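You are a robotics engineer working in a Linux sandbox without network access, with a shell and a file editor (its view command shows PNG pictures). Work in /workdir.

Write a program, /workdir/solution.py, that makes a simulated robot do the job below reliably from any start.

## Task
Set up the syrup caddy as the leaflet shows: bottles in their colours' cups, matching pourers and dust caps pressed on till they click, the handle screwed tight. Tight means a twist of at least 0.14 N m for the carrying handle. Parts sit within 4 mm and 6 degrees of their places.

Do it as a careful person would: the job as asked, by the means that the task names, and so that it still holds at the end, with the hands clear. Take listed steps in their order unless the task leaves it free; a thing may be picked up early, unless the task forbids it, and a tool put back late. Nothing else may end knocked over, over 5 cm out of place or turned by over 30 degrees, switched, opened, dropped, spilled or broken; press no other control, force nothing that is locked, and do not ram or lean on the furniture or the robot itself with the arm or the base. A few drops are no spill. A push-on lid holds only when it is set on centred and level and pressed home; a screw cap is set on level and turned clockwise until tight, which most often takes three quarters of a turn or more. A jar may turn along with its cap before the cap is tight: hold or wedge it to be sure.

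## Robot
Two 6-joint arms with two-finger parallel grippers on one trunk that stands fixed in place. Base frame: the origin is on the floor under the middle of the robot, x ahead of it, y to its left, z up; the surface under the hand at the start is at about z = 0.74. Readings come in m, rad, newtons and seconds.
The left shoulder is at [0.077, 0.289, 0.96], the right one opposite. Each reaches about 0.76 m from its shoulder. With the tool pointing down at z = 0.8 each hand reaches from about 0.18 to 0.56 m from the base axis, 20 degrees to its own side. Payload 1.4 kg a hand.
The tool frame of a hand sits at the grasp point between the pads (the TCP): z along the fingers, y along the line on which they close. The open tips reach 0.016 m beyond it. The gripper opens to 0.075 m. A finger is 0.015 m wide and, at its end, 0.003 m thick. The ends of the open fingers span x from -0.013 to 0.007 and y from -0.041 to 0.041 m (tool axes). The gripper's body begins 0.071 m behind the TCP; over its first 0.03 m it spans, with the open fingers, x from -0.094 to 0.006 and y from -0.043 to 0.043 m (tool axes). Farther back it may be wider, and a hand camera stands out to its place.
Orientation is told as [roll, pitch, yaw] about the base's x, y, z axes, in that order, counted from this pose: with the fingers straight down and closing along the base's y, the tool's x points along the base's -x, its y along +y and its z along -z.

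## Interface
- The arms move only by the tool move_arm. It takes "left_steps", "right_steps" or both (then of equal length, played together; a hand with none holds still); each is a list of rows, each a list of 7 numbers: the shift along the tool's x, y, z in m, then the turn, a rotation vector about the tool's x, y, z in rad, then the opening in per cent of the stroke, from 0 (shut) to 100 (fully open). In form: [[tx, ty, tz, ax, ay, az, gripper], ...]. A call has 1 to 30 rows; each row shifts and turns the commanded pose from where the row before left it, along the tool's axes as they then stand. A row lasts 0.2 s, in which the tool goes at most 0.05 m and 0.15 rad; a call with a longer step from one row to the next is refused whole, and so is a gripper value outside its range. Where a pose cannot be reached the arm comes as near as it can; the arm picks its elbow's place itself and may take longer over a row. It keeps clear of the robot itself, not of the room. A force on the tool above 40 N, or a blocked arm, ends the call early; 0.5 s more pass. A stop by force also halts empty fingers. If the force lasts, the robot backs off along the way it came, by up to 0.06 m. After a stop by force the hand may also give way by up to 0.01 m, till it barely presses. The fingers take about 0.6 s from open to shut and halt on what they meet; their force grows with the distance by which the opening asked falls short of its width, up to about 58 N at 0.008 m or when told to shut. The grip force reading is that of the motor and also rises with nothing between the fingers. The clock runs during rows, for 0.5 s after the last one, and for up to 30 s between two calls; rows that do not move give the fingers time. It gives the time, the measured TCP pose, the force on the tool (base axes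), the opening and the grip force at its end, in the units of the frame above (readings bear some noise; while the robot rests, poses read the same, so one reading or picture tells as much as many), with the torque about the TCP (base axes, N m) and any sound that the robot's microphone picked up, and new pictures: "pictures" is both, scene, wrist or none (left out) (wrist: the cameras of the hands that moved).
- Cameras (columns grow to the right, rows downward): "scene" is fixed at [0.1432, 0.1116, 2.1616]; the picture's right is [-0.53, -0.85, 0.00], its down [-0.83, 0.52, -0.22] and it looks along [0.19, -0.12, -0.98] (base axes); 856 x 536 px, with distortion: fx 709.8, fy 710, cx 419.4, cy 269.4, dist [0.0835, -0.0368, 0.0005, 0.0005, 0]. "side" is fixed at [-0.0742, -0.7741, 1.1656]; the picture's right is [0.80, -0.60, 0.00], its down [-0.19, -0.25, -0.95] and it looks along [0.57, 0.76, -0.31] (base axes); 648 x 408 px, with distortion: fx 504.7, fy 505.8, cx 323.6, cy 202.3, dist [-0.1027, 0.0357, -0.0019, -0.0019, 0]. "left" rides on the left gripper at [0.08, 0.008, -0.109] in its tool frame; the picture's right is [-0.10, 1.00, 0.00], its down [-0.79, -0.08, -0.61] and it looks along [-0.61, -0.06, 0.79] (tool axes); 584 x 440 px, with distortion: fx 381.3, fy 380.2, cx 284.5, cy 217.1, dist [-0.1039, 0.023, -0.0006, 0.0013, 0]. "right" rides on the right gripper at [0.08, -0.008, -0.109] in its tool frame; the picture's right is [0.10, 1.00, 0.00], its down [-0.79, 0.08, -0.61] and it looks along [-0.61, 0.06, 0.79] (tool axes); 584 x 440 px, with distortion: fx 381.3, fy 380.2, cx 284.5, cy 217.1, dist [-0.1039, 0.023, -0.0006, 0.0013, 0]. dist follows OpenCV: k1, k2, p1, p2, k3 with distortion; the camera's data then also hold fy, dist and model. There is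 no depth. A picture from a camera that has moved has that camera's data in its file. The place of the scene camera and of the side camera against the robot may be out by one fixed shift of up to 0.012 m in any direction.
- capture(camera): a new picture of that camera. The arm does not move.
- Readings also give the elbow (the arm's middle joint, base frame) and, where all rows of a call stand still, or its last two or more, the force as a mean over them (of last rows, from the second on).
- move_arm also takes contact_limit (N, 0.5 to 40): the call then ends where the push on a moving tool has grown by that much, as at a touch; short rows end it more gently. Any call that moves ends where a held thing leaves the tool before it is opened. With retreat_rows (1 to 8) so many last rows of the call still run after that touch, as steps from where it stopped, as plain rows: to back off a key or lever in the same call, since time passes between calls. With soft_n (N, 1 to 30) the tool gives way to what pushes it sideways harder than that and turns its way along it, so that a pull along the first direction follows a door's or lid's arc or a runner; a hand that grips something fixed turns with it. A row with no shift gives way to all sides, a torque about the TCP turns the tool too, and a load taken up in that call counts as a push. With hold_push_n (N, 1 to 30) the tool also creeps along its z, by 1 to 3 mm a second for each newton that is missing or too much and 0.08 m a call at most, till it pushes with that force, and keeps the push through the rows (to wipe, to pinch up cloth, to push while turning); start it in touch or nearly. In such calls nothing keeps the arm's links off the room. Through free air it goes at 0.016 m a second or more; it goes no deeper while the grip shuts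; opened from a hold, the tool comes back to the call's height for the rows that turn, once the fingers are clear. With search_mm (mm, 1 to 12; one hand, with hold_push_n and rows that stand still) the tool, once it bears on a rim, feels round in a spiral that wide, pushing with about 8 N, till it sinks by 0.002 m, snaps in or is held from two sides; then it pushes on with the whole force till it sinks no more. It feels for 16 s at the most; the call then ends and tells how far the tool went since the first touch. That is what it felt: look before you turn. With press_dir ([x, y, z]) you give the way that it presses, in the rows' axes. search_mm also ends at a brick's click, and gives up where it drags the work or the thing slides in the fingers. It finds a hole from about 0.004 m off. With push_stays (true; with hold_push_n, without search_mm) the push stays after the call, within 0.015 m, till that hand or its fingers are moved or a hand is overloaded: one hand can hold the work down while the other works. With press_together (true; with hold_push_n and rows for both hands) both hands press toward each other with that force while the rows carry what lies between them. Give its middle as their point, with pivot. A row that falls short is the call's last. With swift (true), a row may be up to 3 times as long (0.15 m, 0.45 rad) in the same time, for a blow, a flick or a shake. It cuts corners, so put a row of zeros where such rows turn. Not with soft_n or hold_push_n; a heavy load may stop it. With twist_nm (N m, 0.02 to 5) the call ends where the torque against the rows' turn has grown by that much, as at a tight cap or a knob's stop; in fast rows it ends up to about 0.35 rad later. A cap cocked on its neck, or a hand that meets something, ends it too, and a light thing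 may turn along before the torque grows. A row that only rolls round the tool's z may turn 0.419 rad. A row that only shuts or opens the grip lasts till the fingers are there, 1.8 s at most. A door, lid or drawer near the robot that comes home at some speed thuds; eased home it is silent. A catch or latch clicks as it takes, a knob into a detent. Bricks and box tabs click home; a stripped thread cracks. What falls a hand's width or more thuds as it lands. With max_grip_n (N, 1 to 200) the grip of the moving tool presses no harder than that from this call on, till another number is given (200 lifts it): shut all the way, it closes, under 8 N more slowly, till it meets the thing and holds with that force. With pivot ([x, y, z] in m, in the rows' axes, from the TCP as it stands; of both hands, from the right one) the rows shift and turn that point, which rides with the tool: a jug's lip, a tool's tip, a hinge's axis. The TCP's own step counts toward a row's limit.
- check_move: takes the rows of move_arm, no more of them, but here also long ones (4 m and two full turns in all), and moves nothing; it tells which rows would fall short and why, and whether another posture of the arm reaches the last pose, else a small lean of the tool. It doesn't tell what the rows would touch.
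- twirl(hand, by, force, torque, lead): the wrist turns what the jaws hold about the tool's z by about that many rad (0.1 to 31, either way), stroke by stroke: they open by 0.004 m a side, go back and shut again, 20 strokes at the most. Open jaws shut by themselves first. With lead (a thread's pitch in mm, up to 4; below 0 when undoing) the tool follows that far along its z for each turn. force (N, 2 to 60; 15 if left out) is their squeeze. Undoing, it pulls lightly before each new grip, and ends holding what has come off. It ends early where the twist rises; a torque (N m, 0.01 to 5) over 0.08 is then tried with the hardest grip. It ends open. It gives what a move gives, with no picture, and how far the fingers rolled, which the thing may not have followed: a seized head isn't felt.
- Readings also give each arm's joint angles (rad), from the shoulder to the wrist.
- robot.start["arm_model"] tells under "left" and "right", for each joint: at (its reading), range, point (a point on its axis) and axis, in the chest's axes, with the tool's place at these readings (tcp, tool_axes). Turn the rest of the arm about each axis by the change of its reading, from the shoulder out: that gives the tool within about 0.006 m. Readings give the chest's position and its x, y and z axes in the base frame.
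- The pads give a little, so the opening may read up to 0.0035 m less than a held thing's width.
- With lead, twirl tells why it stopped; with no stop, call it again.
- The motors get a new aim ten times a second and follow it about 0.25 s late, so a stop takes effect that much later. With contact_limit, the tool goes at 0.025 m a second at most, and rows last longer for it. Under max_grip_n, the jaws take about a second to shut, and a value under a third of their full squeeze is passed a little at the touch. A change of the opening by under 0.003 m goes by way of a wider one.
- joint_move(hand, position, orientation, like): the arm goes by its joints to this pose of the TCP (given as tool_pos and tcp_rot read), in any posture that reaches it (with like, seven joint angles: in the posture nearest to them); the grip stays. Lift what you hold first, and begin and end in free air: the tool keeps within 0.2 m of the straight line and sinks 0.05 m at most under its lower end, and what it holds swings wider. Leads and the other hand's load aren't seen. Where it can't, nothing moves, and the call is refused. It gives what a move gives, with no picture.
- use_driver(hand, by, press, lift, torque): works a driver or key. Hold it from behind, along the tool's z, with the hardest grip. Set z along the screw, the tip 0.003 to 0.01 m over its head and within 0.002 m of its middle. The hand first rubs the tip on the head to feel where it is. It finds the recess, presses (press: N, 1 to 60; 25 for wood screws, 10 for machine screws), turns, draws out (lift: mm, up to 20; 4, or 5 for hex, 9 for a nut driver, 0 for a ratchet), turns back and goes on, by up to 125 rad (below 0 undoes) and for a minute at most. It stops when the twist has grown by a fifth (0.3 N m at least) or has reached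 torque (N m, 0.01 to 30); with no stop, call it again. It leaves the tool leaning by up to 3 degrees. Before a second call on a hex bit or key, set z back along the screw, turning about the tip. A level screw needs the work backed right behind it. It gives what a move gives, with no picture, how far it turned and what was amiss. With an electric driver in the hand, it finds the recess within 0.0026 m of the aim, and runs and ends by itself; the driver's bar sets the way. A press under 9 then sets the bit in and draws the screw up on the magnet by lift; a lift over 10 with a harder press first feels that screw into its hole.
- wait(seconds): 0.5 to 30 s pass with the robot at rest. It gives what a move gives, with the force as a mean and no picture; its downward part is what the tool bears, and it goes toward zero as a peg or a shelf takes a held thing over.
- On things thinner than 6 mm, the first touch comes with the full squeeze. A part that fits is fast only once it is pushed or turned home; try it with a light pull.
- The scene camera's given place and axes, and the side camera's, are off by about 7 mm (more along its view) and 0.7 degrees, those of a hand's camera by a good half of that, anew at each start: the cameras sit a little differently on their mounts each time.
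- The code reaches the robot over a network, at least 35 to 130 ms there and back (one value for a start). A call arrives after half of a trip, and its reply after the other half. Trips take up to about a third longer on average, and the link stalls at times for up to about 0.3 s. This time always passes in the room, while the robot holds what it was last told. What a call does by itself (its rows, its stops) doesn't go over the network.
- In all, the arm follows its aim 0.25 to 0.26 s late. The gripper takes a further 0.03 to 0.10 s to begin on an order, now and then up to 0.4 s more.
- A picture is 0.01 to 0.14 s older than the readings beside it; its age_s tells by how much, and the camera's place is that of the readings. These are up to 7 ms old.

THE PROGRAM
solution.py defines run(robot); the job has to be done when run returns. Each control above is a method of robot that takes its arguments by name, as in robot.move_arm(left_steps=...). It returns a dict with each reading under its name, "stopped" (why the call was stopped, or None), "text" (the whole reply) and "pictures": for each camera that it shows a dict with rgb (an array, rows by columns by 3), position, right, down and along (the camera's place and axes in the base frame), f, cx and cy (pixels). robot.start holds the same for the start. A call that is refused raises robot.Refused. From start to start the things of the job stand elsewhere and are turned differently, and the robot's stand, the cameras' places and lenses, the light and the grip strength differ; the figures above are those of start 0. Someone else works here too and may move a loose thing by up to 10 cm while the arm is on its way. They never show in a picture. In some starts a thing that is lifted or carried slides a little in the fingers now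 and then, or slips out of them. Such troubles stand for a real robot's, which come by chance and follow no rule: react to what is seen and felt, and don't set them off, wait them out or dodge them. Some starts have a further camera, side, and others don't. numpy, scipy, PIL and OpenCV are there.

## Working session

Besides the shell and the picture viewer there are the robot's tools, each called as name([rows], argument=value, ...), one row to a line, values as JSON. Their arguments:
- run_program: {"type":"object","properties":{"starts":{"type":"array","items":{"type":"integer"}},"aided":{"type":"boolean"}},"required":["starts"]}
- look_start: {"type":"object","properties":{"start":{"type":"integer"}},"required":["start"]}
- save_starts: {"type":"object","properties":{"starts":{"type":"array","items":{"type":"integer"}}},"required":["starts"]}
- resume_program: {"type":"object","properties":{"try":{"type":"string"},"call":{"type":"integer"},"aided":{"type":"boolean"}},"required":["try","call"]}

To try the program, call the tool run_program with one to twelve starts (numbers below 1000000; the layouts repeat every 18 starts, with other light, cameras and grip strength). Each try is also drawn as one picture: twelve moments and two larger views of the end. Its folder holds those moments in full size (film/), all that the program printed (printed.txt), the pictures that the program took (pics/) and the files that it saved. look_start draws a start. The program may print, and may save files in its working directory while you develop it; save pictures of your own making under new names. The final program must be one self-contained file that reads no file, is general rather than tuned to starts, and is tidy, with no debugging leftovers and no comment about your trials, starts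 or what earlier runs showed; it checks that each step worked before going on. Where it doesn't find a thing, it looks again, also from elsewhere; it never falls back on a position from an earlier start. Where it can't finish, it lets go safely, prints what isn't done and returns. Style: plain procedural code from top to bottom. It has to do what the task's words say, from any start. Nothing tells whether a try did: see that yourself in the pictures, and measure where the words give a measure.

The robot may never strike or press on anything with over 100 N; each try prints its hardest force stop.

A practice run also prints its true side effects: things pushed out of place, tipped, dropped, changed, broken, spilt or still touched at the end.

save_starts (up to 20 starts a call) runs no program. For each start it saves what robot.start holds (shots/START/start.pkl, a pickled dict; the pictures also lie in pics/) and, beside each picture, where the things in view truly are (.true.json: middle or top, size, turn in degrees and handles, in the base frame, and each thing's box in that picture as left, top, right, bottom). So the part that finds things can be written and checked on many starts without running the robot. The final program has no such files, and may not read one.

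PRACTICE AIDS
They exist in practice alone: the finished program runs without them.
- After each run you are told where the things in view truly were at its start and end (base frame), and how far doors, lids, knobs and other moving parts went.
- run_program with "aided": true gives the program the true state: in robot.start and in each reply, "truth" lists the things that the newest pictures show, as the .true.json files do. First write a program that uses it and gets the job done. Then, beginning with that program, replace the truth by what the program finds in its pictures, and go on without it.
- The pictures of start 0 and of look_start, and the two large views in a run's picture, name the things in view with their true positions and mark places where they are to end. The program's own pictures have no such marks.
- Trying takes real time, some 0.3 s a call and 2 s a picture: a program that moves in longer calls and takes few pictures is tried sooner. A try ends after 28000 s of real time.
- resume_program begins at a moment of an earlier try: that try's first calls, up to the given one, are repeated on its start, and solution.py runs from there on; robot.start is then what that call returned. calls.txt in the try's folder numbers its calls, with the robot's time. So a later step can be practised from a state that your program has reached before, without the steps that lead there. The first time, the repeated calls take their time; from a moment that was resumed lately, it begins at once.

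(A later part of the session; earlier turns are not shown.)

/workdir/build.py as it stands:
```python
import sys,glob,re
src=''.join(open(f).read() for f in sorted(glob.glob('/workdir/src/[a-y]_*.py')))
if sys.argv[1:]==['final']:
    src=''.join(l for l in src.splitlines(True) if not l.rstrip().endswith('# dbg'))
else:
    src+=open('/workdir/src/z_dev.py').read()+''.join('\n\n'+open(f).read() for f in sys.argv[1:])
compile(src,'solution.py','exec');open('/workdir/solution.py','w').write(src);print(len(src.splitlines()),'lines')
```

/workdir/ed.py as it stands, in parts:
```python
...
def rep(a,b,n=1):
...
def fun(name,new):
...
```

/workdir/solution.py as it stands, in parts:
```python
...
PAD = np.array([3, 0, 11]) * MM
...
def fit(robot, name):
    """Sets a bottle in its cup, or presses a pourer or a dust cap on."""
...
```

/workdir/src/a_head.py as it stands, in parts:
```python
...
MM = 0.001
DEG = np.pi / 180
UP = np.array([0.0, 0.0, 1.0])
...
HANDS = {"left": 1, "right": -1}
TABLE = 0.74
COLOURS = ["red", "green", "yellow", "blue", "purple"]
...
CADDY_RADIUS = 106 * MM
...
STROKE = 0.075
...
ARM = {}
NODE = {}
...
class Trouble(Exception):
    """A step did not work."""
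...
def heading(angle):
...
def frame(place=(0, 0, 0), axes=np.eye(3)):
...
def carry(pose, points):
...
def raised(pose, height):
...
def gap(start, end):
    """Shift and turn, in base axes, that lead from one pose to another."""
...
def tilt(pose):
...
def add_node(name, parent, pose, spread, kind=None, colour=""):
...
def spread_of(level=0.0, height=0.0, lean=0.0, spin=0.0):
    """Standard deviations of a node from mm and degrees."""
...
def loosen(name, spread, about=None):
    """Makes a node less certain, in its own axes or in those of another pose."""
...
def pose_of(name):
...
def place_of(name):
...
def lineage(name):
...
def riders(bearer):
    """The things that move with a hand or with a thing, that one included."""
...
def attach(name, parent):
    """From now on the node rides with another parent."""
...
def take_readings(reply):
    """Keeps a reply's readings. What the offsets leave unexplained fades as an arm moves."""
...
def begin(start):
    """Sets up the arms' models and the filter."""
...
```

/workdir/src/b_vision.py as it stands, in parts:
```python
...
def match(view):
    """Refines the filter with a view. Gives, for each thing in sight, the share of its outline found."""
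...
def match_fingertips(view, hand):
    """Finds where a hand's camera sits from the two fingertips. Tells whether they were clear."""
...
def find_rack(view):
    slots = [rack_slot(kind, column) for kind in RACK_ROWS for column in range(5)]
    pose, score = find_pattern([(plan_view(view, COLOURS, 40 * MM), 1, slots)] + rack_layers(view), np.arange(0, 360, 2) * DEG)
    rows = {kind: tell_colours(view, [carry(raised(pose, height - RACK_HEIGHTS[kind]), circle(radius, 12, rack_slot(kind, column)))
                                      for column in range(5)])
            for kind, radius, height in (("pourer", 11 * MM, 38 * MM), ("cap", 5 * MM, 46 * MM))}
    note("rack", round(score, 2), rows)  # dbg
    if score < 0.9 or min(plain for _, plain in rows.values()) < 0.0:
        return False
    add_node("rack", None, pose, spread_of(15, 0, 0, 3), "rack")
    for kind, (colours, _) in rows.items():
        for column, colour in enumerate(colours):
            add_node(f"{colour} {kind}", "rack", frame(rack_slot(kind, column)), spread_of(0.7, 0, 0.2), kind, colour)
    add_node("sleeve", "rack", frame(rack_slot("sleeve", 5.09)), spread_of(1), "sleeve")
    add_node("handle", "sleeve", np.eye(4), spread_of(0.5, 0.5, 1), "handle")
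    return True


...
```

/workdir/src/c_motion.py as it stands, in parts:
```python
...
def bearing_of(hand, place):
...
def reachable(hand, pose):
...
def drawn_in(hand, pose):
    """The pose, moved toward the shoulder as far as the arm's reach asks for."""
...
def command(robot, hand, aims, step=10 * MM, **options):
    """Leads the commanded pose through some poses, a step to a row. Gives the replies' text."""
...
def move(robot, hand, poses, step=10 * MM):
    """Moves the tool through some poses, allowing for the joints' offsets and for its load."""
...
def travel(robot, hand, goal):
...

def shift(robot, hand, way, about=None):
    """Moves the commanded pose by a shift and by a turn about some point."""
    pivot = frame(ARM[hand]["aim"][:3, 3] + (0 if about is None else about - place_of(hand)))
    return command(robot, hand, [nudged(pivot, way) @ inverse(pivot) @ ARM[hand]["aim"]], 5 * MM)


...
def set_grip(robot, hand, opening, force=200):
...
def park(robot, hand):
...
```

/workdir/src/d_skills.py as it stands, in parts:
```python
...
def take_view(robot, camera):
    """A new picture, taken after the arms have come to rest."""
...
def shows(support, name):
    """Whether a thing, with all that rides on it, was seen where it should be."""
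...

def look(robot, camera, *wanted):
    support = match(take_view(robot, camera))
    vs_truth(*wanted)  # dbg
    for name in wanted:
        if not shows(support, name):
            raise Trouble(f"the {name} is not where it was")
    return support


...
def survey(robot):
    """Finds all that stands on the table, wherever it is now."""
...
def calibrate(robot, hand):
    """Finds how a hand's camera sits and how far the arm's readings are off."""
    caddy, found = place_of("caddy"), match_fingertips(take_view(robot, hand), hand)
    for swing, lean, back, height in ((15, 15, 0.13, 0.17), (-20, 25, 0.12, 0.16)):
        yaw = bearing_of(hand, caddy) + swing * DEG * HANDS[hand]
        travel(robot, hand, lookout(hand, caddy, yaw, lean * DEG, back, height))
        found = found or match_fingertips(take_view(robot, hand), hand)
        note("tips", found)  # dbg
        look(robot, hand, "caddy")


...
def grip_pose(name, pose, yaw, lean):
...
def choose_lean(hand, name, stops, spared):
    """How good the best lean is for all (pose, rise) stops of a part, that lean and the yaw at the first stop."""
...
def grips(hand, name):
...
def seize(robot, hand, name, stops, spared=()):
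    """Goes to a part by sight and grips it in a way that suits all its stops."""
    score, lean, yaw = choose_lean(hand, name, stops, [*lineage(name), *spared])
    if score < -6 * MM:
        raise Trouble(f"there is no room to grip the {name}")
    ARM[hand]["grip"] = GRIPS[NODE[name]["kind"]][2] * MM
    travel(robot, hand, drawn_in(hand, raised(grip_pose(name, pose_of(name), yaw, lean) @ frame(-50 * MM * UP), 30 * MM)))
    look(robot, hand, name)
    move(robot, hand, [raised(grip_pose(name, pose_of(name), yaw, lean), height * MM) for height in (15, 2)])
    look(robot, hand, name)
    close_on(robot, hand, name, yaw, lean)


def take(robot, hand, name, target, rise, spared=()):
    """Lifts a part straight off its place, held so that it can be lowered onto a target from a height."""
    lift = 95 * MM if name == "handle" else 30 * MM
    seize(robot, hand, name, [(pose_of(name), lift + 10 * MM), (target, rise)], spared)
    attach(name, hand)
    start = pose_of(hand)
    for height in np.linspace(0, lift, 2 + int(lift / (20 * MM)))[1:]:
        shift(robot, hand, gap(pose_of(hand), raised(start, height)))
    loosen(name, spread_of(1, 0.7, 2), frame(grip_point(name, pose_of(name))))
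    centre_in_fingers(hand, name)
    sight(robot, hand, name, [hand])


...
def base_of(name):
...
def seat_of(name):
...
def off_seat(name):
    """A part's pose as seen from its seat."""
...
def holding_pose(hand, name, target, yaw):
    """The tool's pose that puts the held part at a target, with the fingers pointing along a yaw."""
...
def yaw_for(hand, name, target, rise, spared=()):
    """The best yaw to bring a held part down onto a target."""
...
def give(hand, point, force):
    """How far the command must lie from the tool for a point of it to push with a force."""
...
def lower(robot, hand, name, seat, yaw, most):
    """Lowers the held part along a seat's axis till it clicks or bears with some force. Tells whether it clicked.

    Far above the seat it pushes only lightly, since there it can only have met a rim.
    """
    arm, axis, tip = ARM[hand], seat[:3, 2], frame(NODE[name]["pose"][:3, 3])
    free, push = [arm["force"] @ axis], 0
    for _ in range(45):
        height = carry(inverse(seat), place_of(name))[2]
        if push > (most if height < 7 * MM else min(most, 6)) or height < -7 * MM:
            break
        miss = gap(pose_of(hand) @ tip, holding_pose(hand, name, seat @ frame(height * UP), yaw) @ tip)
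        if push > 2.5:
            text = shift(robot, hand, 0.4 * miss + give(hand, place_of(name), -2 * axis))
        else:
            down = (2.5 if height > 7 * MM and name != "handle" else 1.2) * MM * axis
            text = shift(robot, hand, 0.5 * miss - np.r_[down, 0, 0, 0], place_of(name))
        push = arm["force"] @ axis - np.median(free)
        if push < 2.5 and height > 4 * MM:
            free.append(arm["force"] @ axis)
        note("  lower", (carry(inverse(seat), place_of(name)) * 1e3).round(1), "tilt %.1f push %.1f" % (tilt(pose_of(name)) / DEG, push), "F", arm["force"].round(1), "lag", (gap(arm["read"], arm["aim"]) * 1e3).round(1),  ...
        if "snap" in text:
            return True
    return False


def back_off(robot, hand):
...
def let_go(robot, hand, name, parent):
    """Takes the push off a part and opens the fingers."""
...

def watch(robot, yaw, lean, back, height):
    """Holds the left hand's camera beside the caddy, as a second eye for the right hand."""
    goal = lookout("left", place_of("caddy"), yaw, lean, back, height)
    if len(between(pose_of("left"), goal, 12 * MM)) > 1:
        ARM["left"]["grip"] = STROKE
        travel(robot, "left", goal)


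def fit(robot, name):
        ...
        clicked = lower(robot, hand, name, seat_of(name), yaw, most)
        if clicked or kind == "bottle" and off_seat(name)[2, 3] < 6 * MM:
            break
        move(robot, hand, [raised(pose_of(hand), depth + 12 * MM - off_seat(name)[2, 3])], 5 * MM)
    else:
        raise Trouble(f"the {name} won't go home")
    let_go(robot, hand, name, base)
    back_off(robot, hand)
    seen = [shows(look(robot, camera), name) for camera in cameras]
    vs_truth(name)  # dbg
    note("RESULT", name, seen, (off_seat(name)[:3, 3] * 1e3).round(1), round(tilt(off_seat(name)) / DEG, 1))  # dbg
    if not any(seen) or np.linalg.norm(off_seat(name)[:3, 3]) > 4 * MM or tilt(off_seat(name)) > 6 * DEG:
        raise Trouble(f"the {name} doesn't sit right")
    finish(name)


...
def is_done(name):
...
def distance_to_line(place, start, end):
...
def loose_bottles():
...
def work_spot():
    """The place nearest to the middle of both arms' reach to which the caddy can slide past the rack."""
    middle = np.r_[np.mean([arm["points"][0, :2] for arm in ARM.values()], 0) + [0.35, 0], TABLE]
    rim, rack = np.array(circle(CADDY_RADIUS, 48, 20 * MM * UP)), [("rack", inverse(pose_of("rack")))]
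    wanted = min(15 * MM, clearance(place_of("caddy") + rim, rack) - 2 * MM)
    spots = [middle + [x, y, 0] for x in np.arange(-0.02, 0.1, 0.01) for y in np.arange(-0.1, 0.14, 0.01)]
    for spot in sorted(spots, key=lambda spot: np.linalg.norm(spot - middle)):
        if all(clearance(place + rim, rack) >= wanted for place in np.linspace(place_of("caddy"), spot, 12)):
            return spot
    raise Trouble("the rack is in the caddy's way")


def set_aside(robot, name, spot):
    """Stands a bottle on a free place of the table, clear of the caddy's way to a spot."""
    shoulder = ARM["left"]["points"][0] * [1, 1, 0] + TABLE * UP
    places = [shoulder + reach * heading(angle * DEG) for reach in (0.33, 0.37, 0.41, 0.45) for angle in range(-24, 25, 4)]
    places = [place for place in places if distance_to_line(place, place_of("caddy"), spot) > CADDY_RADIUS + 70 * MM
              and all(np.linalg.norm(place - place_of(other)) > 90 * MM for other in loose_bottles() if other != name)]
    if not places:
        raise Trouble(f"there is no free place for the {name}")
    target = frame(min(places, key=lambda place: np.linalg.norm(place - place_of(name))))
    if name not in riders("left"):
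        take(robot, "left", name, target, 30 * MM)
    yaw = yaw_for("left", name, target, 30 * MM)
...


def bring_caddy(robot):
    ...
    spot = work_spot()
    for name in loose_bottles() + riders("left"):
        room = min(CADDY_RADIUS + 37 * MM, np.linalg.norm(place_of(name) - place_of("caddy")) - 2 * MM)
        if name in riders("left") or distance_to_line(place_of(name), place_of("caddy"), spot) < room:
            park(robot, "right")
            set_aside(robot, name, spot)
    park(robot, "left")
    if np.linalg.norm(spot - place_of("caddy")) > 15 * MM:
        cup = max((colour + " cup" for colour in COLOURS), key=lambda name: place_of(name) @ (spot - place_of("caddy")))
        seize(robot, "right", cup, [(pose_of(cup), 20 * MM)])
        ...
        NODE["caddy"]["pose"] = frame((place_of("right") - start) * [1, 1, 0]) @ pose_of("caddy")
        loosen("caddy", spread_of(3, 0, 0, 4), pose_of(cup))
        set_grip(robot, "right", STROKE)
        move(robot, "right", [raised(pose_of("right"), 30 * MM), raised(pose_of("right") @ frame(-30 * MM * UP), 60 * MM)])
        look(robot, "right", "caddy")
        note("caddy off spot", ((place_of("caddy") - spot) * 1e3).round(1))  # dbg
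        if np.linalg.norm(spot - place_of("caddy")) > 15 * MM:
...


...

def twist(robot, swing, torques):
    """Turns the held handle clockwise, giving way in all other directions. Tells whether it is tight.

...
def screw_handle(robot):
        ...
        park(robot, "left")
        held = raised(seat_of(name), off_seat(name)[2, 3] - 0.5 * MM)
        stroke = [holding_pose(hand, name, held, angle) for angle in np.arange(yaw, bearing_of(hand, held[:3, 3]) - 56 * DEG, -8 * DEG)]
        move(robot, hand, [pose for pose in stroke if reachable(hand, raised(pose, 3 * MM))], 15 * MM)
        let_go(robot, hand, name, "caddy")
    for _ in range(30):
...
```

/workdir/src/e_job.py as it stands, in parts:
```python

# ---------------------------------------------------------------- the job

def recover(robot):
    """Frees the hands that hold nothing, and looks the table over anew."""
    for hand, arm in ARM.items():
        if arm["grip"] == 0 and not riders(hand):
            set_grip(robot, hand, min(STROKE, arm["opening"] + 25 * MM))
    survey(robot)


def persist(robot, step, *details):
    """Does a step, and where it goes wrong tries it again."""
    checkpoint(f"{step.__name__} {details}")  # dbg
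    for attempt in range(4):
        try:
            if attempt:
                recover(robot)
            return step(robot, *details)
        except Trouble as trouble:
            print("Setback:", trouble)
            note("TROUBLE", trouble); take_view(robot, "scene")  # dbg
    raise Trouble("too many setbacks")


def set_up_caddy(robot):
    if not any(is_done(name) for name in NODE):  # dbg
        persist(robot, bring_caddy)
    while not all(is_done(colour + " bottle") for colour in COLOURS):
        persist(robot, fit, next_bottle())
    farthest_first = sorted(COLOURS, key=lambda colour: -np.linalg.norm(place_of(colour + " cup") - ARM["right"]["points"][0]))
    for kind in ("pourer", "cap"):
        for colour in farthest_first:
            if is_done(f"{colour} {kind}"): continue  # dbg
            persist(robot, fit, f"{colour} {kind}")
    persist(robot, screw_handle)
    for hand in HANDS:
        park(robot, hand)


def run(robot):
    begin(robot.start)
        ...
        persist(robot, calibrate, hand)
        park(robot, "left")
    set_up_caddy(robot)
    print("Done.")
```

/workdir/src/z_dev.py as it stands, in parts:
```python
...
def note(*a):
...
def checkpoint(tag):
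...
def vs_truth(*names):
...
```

View /workdir/v/a.png

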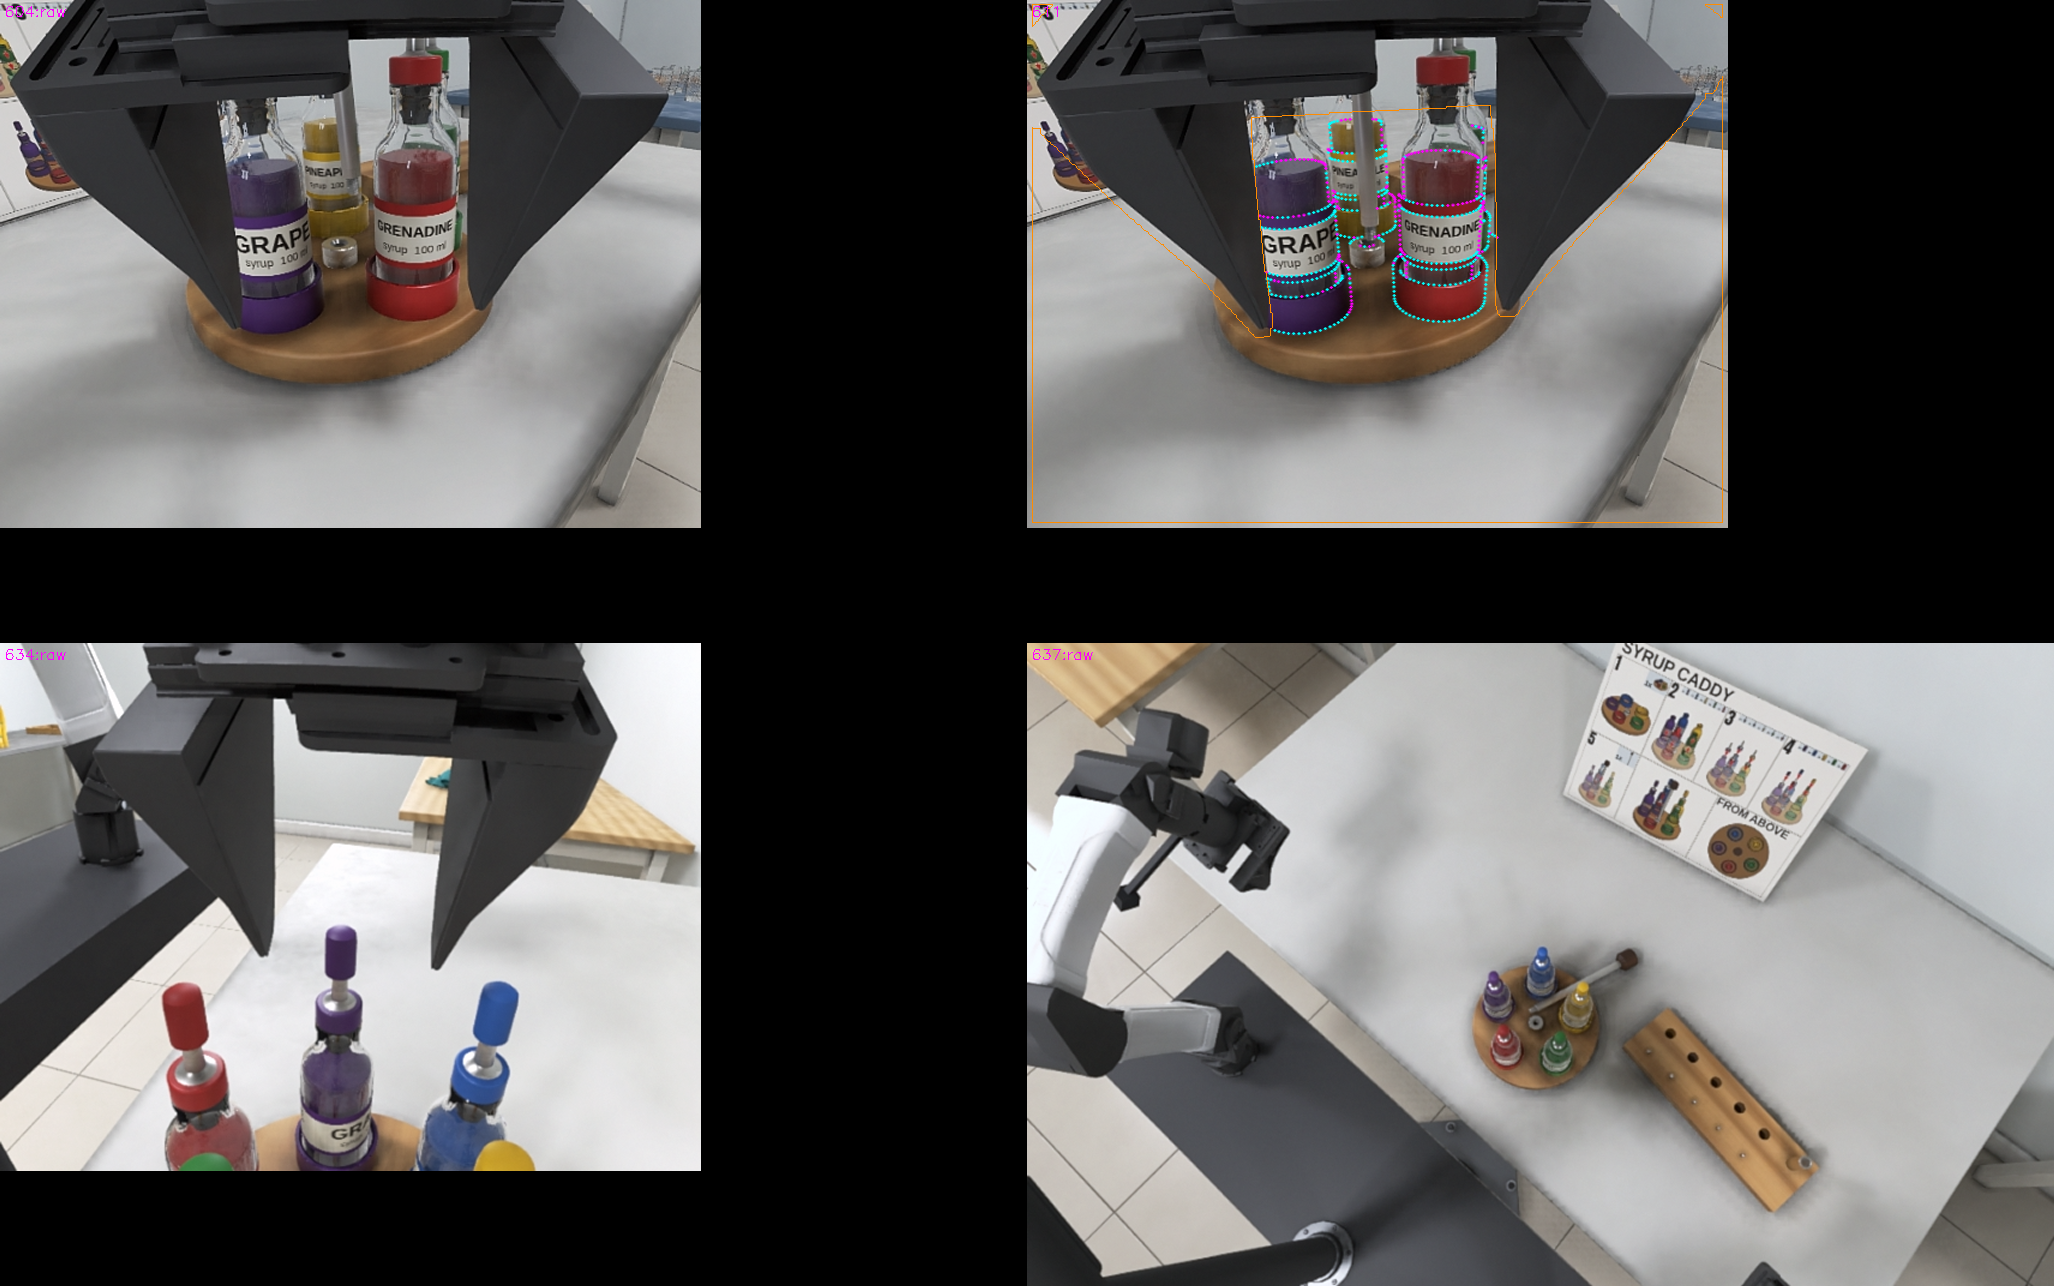

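```bash
cd /workdir && cp -r src src_v2 && cat > e1.py <<'E'
from ed import *
rep('''def look(robot, camera, *wanted):
    support = match(take_view(robot, camera))
    vs_truth(*wanted)  # dbg
    for name in wanted:
        if not shows(support, name):
            raise Trouble(f"the {name} is not where it was")
    return support
''','''def look(robot, camera, name):
    """Refines the filter with a new picture. Tells whether a thing was in sight; if so, it must be in its place."""
    support = match(take_view(robot, camera))
    vs_truth(name)  # dbg
    if any(rider in support for rider in riders(name)) and not shows(support, name):
        raise Trouble(f"the {name} is not where it was")
    return shows(support, name)
''')
rep('''    look(robot, hand, name)
    move(robot, hand, [raised(grip_pose(name, pose_of(name), yaw, lean), height * MM) for height in (15, 2)])
    look(robot, hand, name)
''','''    loosen(lineage(name)[-1], spread_of(3))
    seen = look(robot, hand, name)
    move(robot, hand, [raised(grip_pose(name, pose_of(name), yaw, lean), height * MM) for height in (15, 2)])
    if not (look(robot, hand, name) or seen):
        raise Trouble(f"the {name} is hidden from the hand's camera")
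''')
rep('''    attach(name, hand)
    start = pose_of(hand)
''','''    NODE[name].setdefault("home", (NODE[name]["parent"], NODE[name]["pose"]))
    attach(name, hand)
    start = pose_of(hand)
''')
rep('''    seen = [shows(look(robot, camera), name) for camera in cameras]''','''    seen = [shows(match(take_view(robot, camera)), name) for camera in cameras]''')
rep('''        look(robot, "right", "caddy")
        note("caddy off spot"''','''        survey(robot)
        note("caddy off spot"''')
rep('''        loosen("caddy", spread_of(3, 0, 0, 4), pose_of(cup))
''','')
rep('''        if np.linalg.norm(spot - place_of("caddy")) > 15 * MM:
            raise''','''        if np.linalg.norm(spot - place_of("caddy")) > 20 * MM:
            raise''')
rep('''+ [0.35, 0], TABLE]''','''+ [0.345, 0], TABLE]''')
rep('''    if score < 0.9 or min(plain for _, plain in rows.values()) < 0.0:''','''    if score < 0.9 or min(plain for _, plain in rows.values()) < 0.04:''')
rep('''def watch(robot''','''def put_down(robot, hand, name, parent, pose):
    """Sets the held part down at a pose on the table or on another thing."""
    rise = 95 * MM if name == "handle" else 25 * MM
    yaw = yaw_for(hand, name, pose_of(parent) @ pose, rise + 5 * MM, lineage(parent))
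    travel(robot, hand, holding_pose(hand, name, raised(pose_of(parent) @ pose, rise), yaw))
    match(take_view(robot, hand))
    lower(robot, hand, name, pose_of(parent) @ pose, yaw, 4)
    let_go(robot, hand, name, parent)
    back_off(robot, hand)
    look(robot, hand, name)


def watch(robot''')
rep("    for _ in range(45):\n        height","    for _ in range(100 if name == \"handle\" else 45):\n        height")
fun("set_aside",'''
def free_place(name, spot):
    """A pose on the table for a bottle, clear of the others and of the caddy's way to a spot."""
    shoulder = ARM["left"]["points"][0] * [1, 1, 0] + TABLE * UP
    places = [shoulder + reach * heading(angle * DEG) for reach in (0.33, 0.37, 0.41, 0.45) for angle in range(-24, 25, 4)]
    places = [place for place in places if distance_to_line(place, place_of("caddy"), spot) > CADDY_RADIUS + 70 * MM
              and all(np.linalg.norm(place - place_of(other)) > 90 * MM for other in loose_bottles() if other != name)]
    if not places:
        raise Trouble(f"there is no free place for the {name}")
    return frame(min(places, key=lambda place: np.linalg.norm(place - place_of(name))))
''')
rep('''    for name in loose_bottles() + riders("left"):
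        room = min(CADDY_RADIUS + 37 * MM, np.linalg.norm(place_of(name) - place_of("caddy")) - 2 * MM)
        if name in riders("left") or distance_to_line(place_of(name), place_of("caddy"), spot) < room:
            park(robot, "right")
            set_aside(robot, name, spot)
''','''    for name in riders("left") + loose_bottles():
        room = min(CADDY_RADIUS + 37 * MM, np.linalg.norm(place_of(name) - place_of("caddy")) - 2 * MM)
        if not riders("left") and distance_to_line(place_of(name), place_of("caddy"), spot) < room:
            park(robot, "right")
            take(robot, "left", name, free_place(name, spot), 30 * MM)
        if riders("left"):
            put_down(robot, "left", name, None, free_place(name, spot))
''')
rep('''def twist(robot''','''def start_thread(robot, yaw):
    """Turns the handle upright and pushed down till its thread has caught, as a light pull shows."""
    name, hand, arm, step = "handle", "right", ARM["right"], 8 * DEG
    for angle in np.arange(yaw, bearing_of(hand, place_of("caddy")) - 50 * DEG, -step):
        held = raised(seat_of(name), off_seat(name)[2, 3])
        if not reachable(hand, raised(holding_pose(hand, name, held, angle - step), 3 * MM)):
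            break
        miss = gap(pose_of(hand) @ frame(PAD), holding_pose(hand, name, held, angle) @ frame(PAD))
        down = np.clip(0.3 * (3 - arm["force"][2]), -0.8, 0.8) * MM
        shift(robot, hand, 0.4 * miss - [0, 0, down, 0, 0, step], carry(pose_of(hand), PAD), 15 * MM)
        note("first", round(angle / DEG), (off_seat(name)[:3, 3] * 1e3).round(1), "tilt %.1f" % (tilt(pose_of("handle")) / DEG), arm["force"], arm["torque"])  # dbg
    command(robot, hand, [arm["read"]])
    start = place_of(hand)[2]
    for _ in range(8):
        shift(robot, hand, give(hand, place_of(name), 2 * UP))
        note("pull", round((place_of(hand)[2] - start) * 1e3, 1), arm["force"], (gap(arm["read"], arm["aim"]) * 1e3).round(1))  # dbg
        if place_of(hand)[2] - start > 4 * MM:
            break
        if arm["force"][2] < -7:
            return
    raise Trouble("the handle's thread has not caught")


def twist(robot''')
rep('''def shift(robot, hand, way, about=None):''','''def shift(robot, hand, way, about=None, step=5 * MM):''')
rep('''@ ARM[hand]["aim"]], 5 * MM)''','''@ ARM[hand]["aim"]], step)''')
rep('''        held = raised(seat_of(name), off_seat(name)[2, 3] - 0.5 * MM)
        stroke = [holding_pose(hand, name, held, angle) for angle in np.arange(yaw, bearing_of(hand, held[:3, 3]) - 56 * DEG, -8 * DEG)]
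        move(robot, hand, [pose for pose in stroke if reachable(hand, raised(pose, 3 * MM))], 15 * MM)
''','''        start_thread(robot, yaw)
''')
open('/workdir/src/e_job.py','w').write('''

# ---------------------------------------------------------------- the job

def recover(robot):
    """Frees the hands, notes what has slipped out of them and looks the table over anew."""
    take_readings(robot.wait(seconds=1))
    for hand, arm in ARM.items():
        for name in riders(hand):
            if grips(hand, name):
                move(robot, hand, [drawn_in(hand, raised(pose_of(hand), 30 * MM))], 5 * MM)
            else:
                add_node(name, *NODE[name]["home"], spread_of(2, 1, 2))
        if arm["grip"] == 0 and not riders(hand):
            set_grip(robot, hand, min(STROKE, arm["opening"] + 25 * MM))
    survey(robot)


def persist(robot, step, *details):
    """Does a step, and where it goes wrong tries it again."""
    checkpoint(f"{step.__name__} {details}")  # dbg
    for attempt in range(5):
        try:
            if attempt:
                recover(robot)
            return step(robot, *details)
        except (Trouble, robot.Refused) as trouble:
            print("Setback:", trouble)
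            note("TROUBLE", trouble); robot.capture(camera="scene")  # dbg
    raise Trouble("too many setbacks")


def set_up_caddy(robot):
    if "caddy" not in NODE:  # dbg
     persist(robot, survey)
     for hand in HANDS:
        persist(robot, calibrate, hand)
    if not any(is_done(name) for name in NODE):  # dbg
     persist(robot, bring_caddy)
    while not all(is_done(colour + " bottle") for colour in COLOURS):
        persist(robot, fit_next_bottle)
    farthest_first = sorted(COLOURS, key=lambda colour: -np.linalg.norm(place_of(colour + " cup") - ARM["right"]["points"][0]))
    for kind in ("pourer", "cap"):
        for colour in farthest_first:
            if is_done(f"{colour} {kind}"): continue  # dbg
            persist(robot, fit, f"{colour} {kind}")
    persist(robot, screw_handle)


def clear_away(robot):
    """Puts back what the hands still hold, and draws them clear."""
    for hand in HANDS:
        for name in riders(hand):
            home = (None, free_place(name, place_of("caddy"))) if hand == "left" else NODE[name]["home"]
            put_down(robot, hand, name, *home)
        park(robot, hand)


def run(robot):
    begin(robot.start)
    for stage, details in ((set_up_caddy, ()), (persist, (clear_away,))):
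        try:
            stage(robot, *details)
        except Trouble as trouble:
            print("Giving up:", trouble)
    parts = [f"{colour} {kind}" for kind in ("bottle", "pourer", "cap") for colour in COLOURS] + ["handle"]
    undone = [name for name in parts if not is_done(name)]
    print("Not fitted: " + ", ".join(undone) if undone else "The caddy is set up.")
''')
fun("next_bottle",'''
def fit_next_bottle(robot):
    """Fits the bottle in hand, or else, of those that there is room to fit, the one with the farthest cup."""
    def merit(name):
        stops = [(pose_of(name), 40 * MM), (seat_of(name), 47 * MM)]
        return (min(6 * MM, choose_lean("left", name, stops, lineage(name) + lineage(base_of(name)))[0]),
                np.linalg.norm(place_of(base_of(name)) - ARM["left"]["points"][0]))

    waiting = [colour + " bottle" for colour in COLOURS if not is_done(colour + " bottle")]
    fit(robot, max(riders("left") or waiting, key=merit))
''')
rep('''    caddy, found = place_of("caddy"), match_fingertips(take_view(robot, hand), hand)
''','''    park(robot, "left")
    caddy, found = place_of("caddy"), match_fingertips(take_view(robot, hand), hand)
''')
E
python3 e1.py; python3 - <<'E'
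s=open('/workdir/build.py').read()
s=s.replace("""endswith('# dbg'))
""","""endswith('# dbg'))
    src=re.sub(r'(?m)^     (persist|for hand)',r'    \\1',src)
""")
open('/workdir/build.py','w').write(s)
E
python3 build.py final && python3 build.py
```

```text
1530 lines
1649 lines
```

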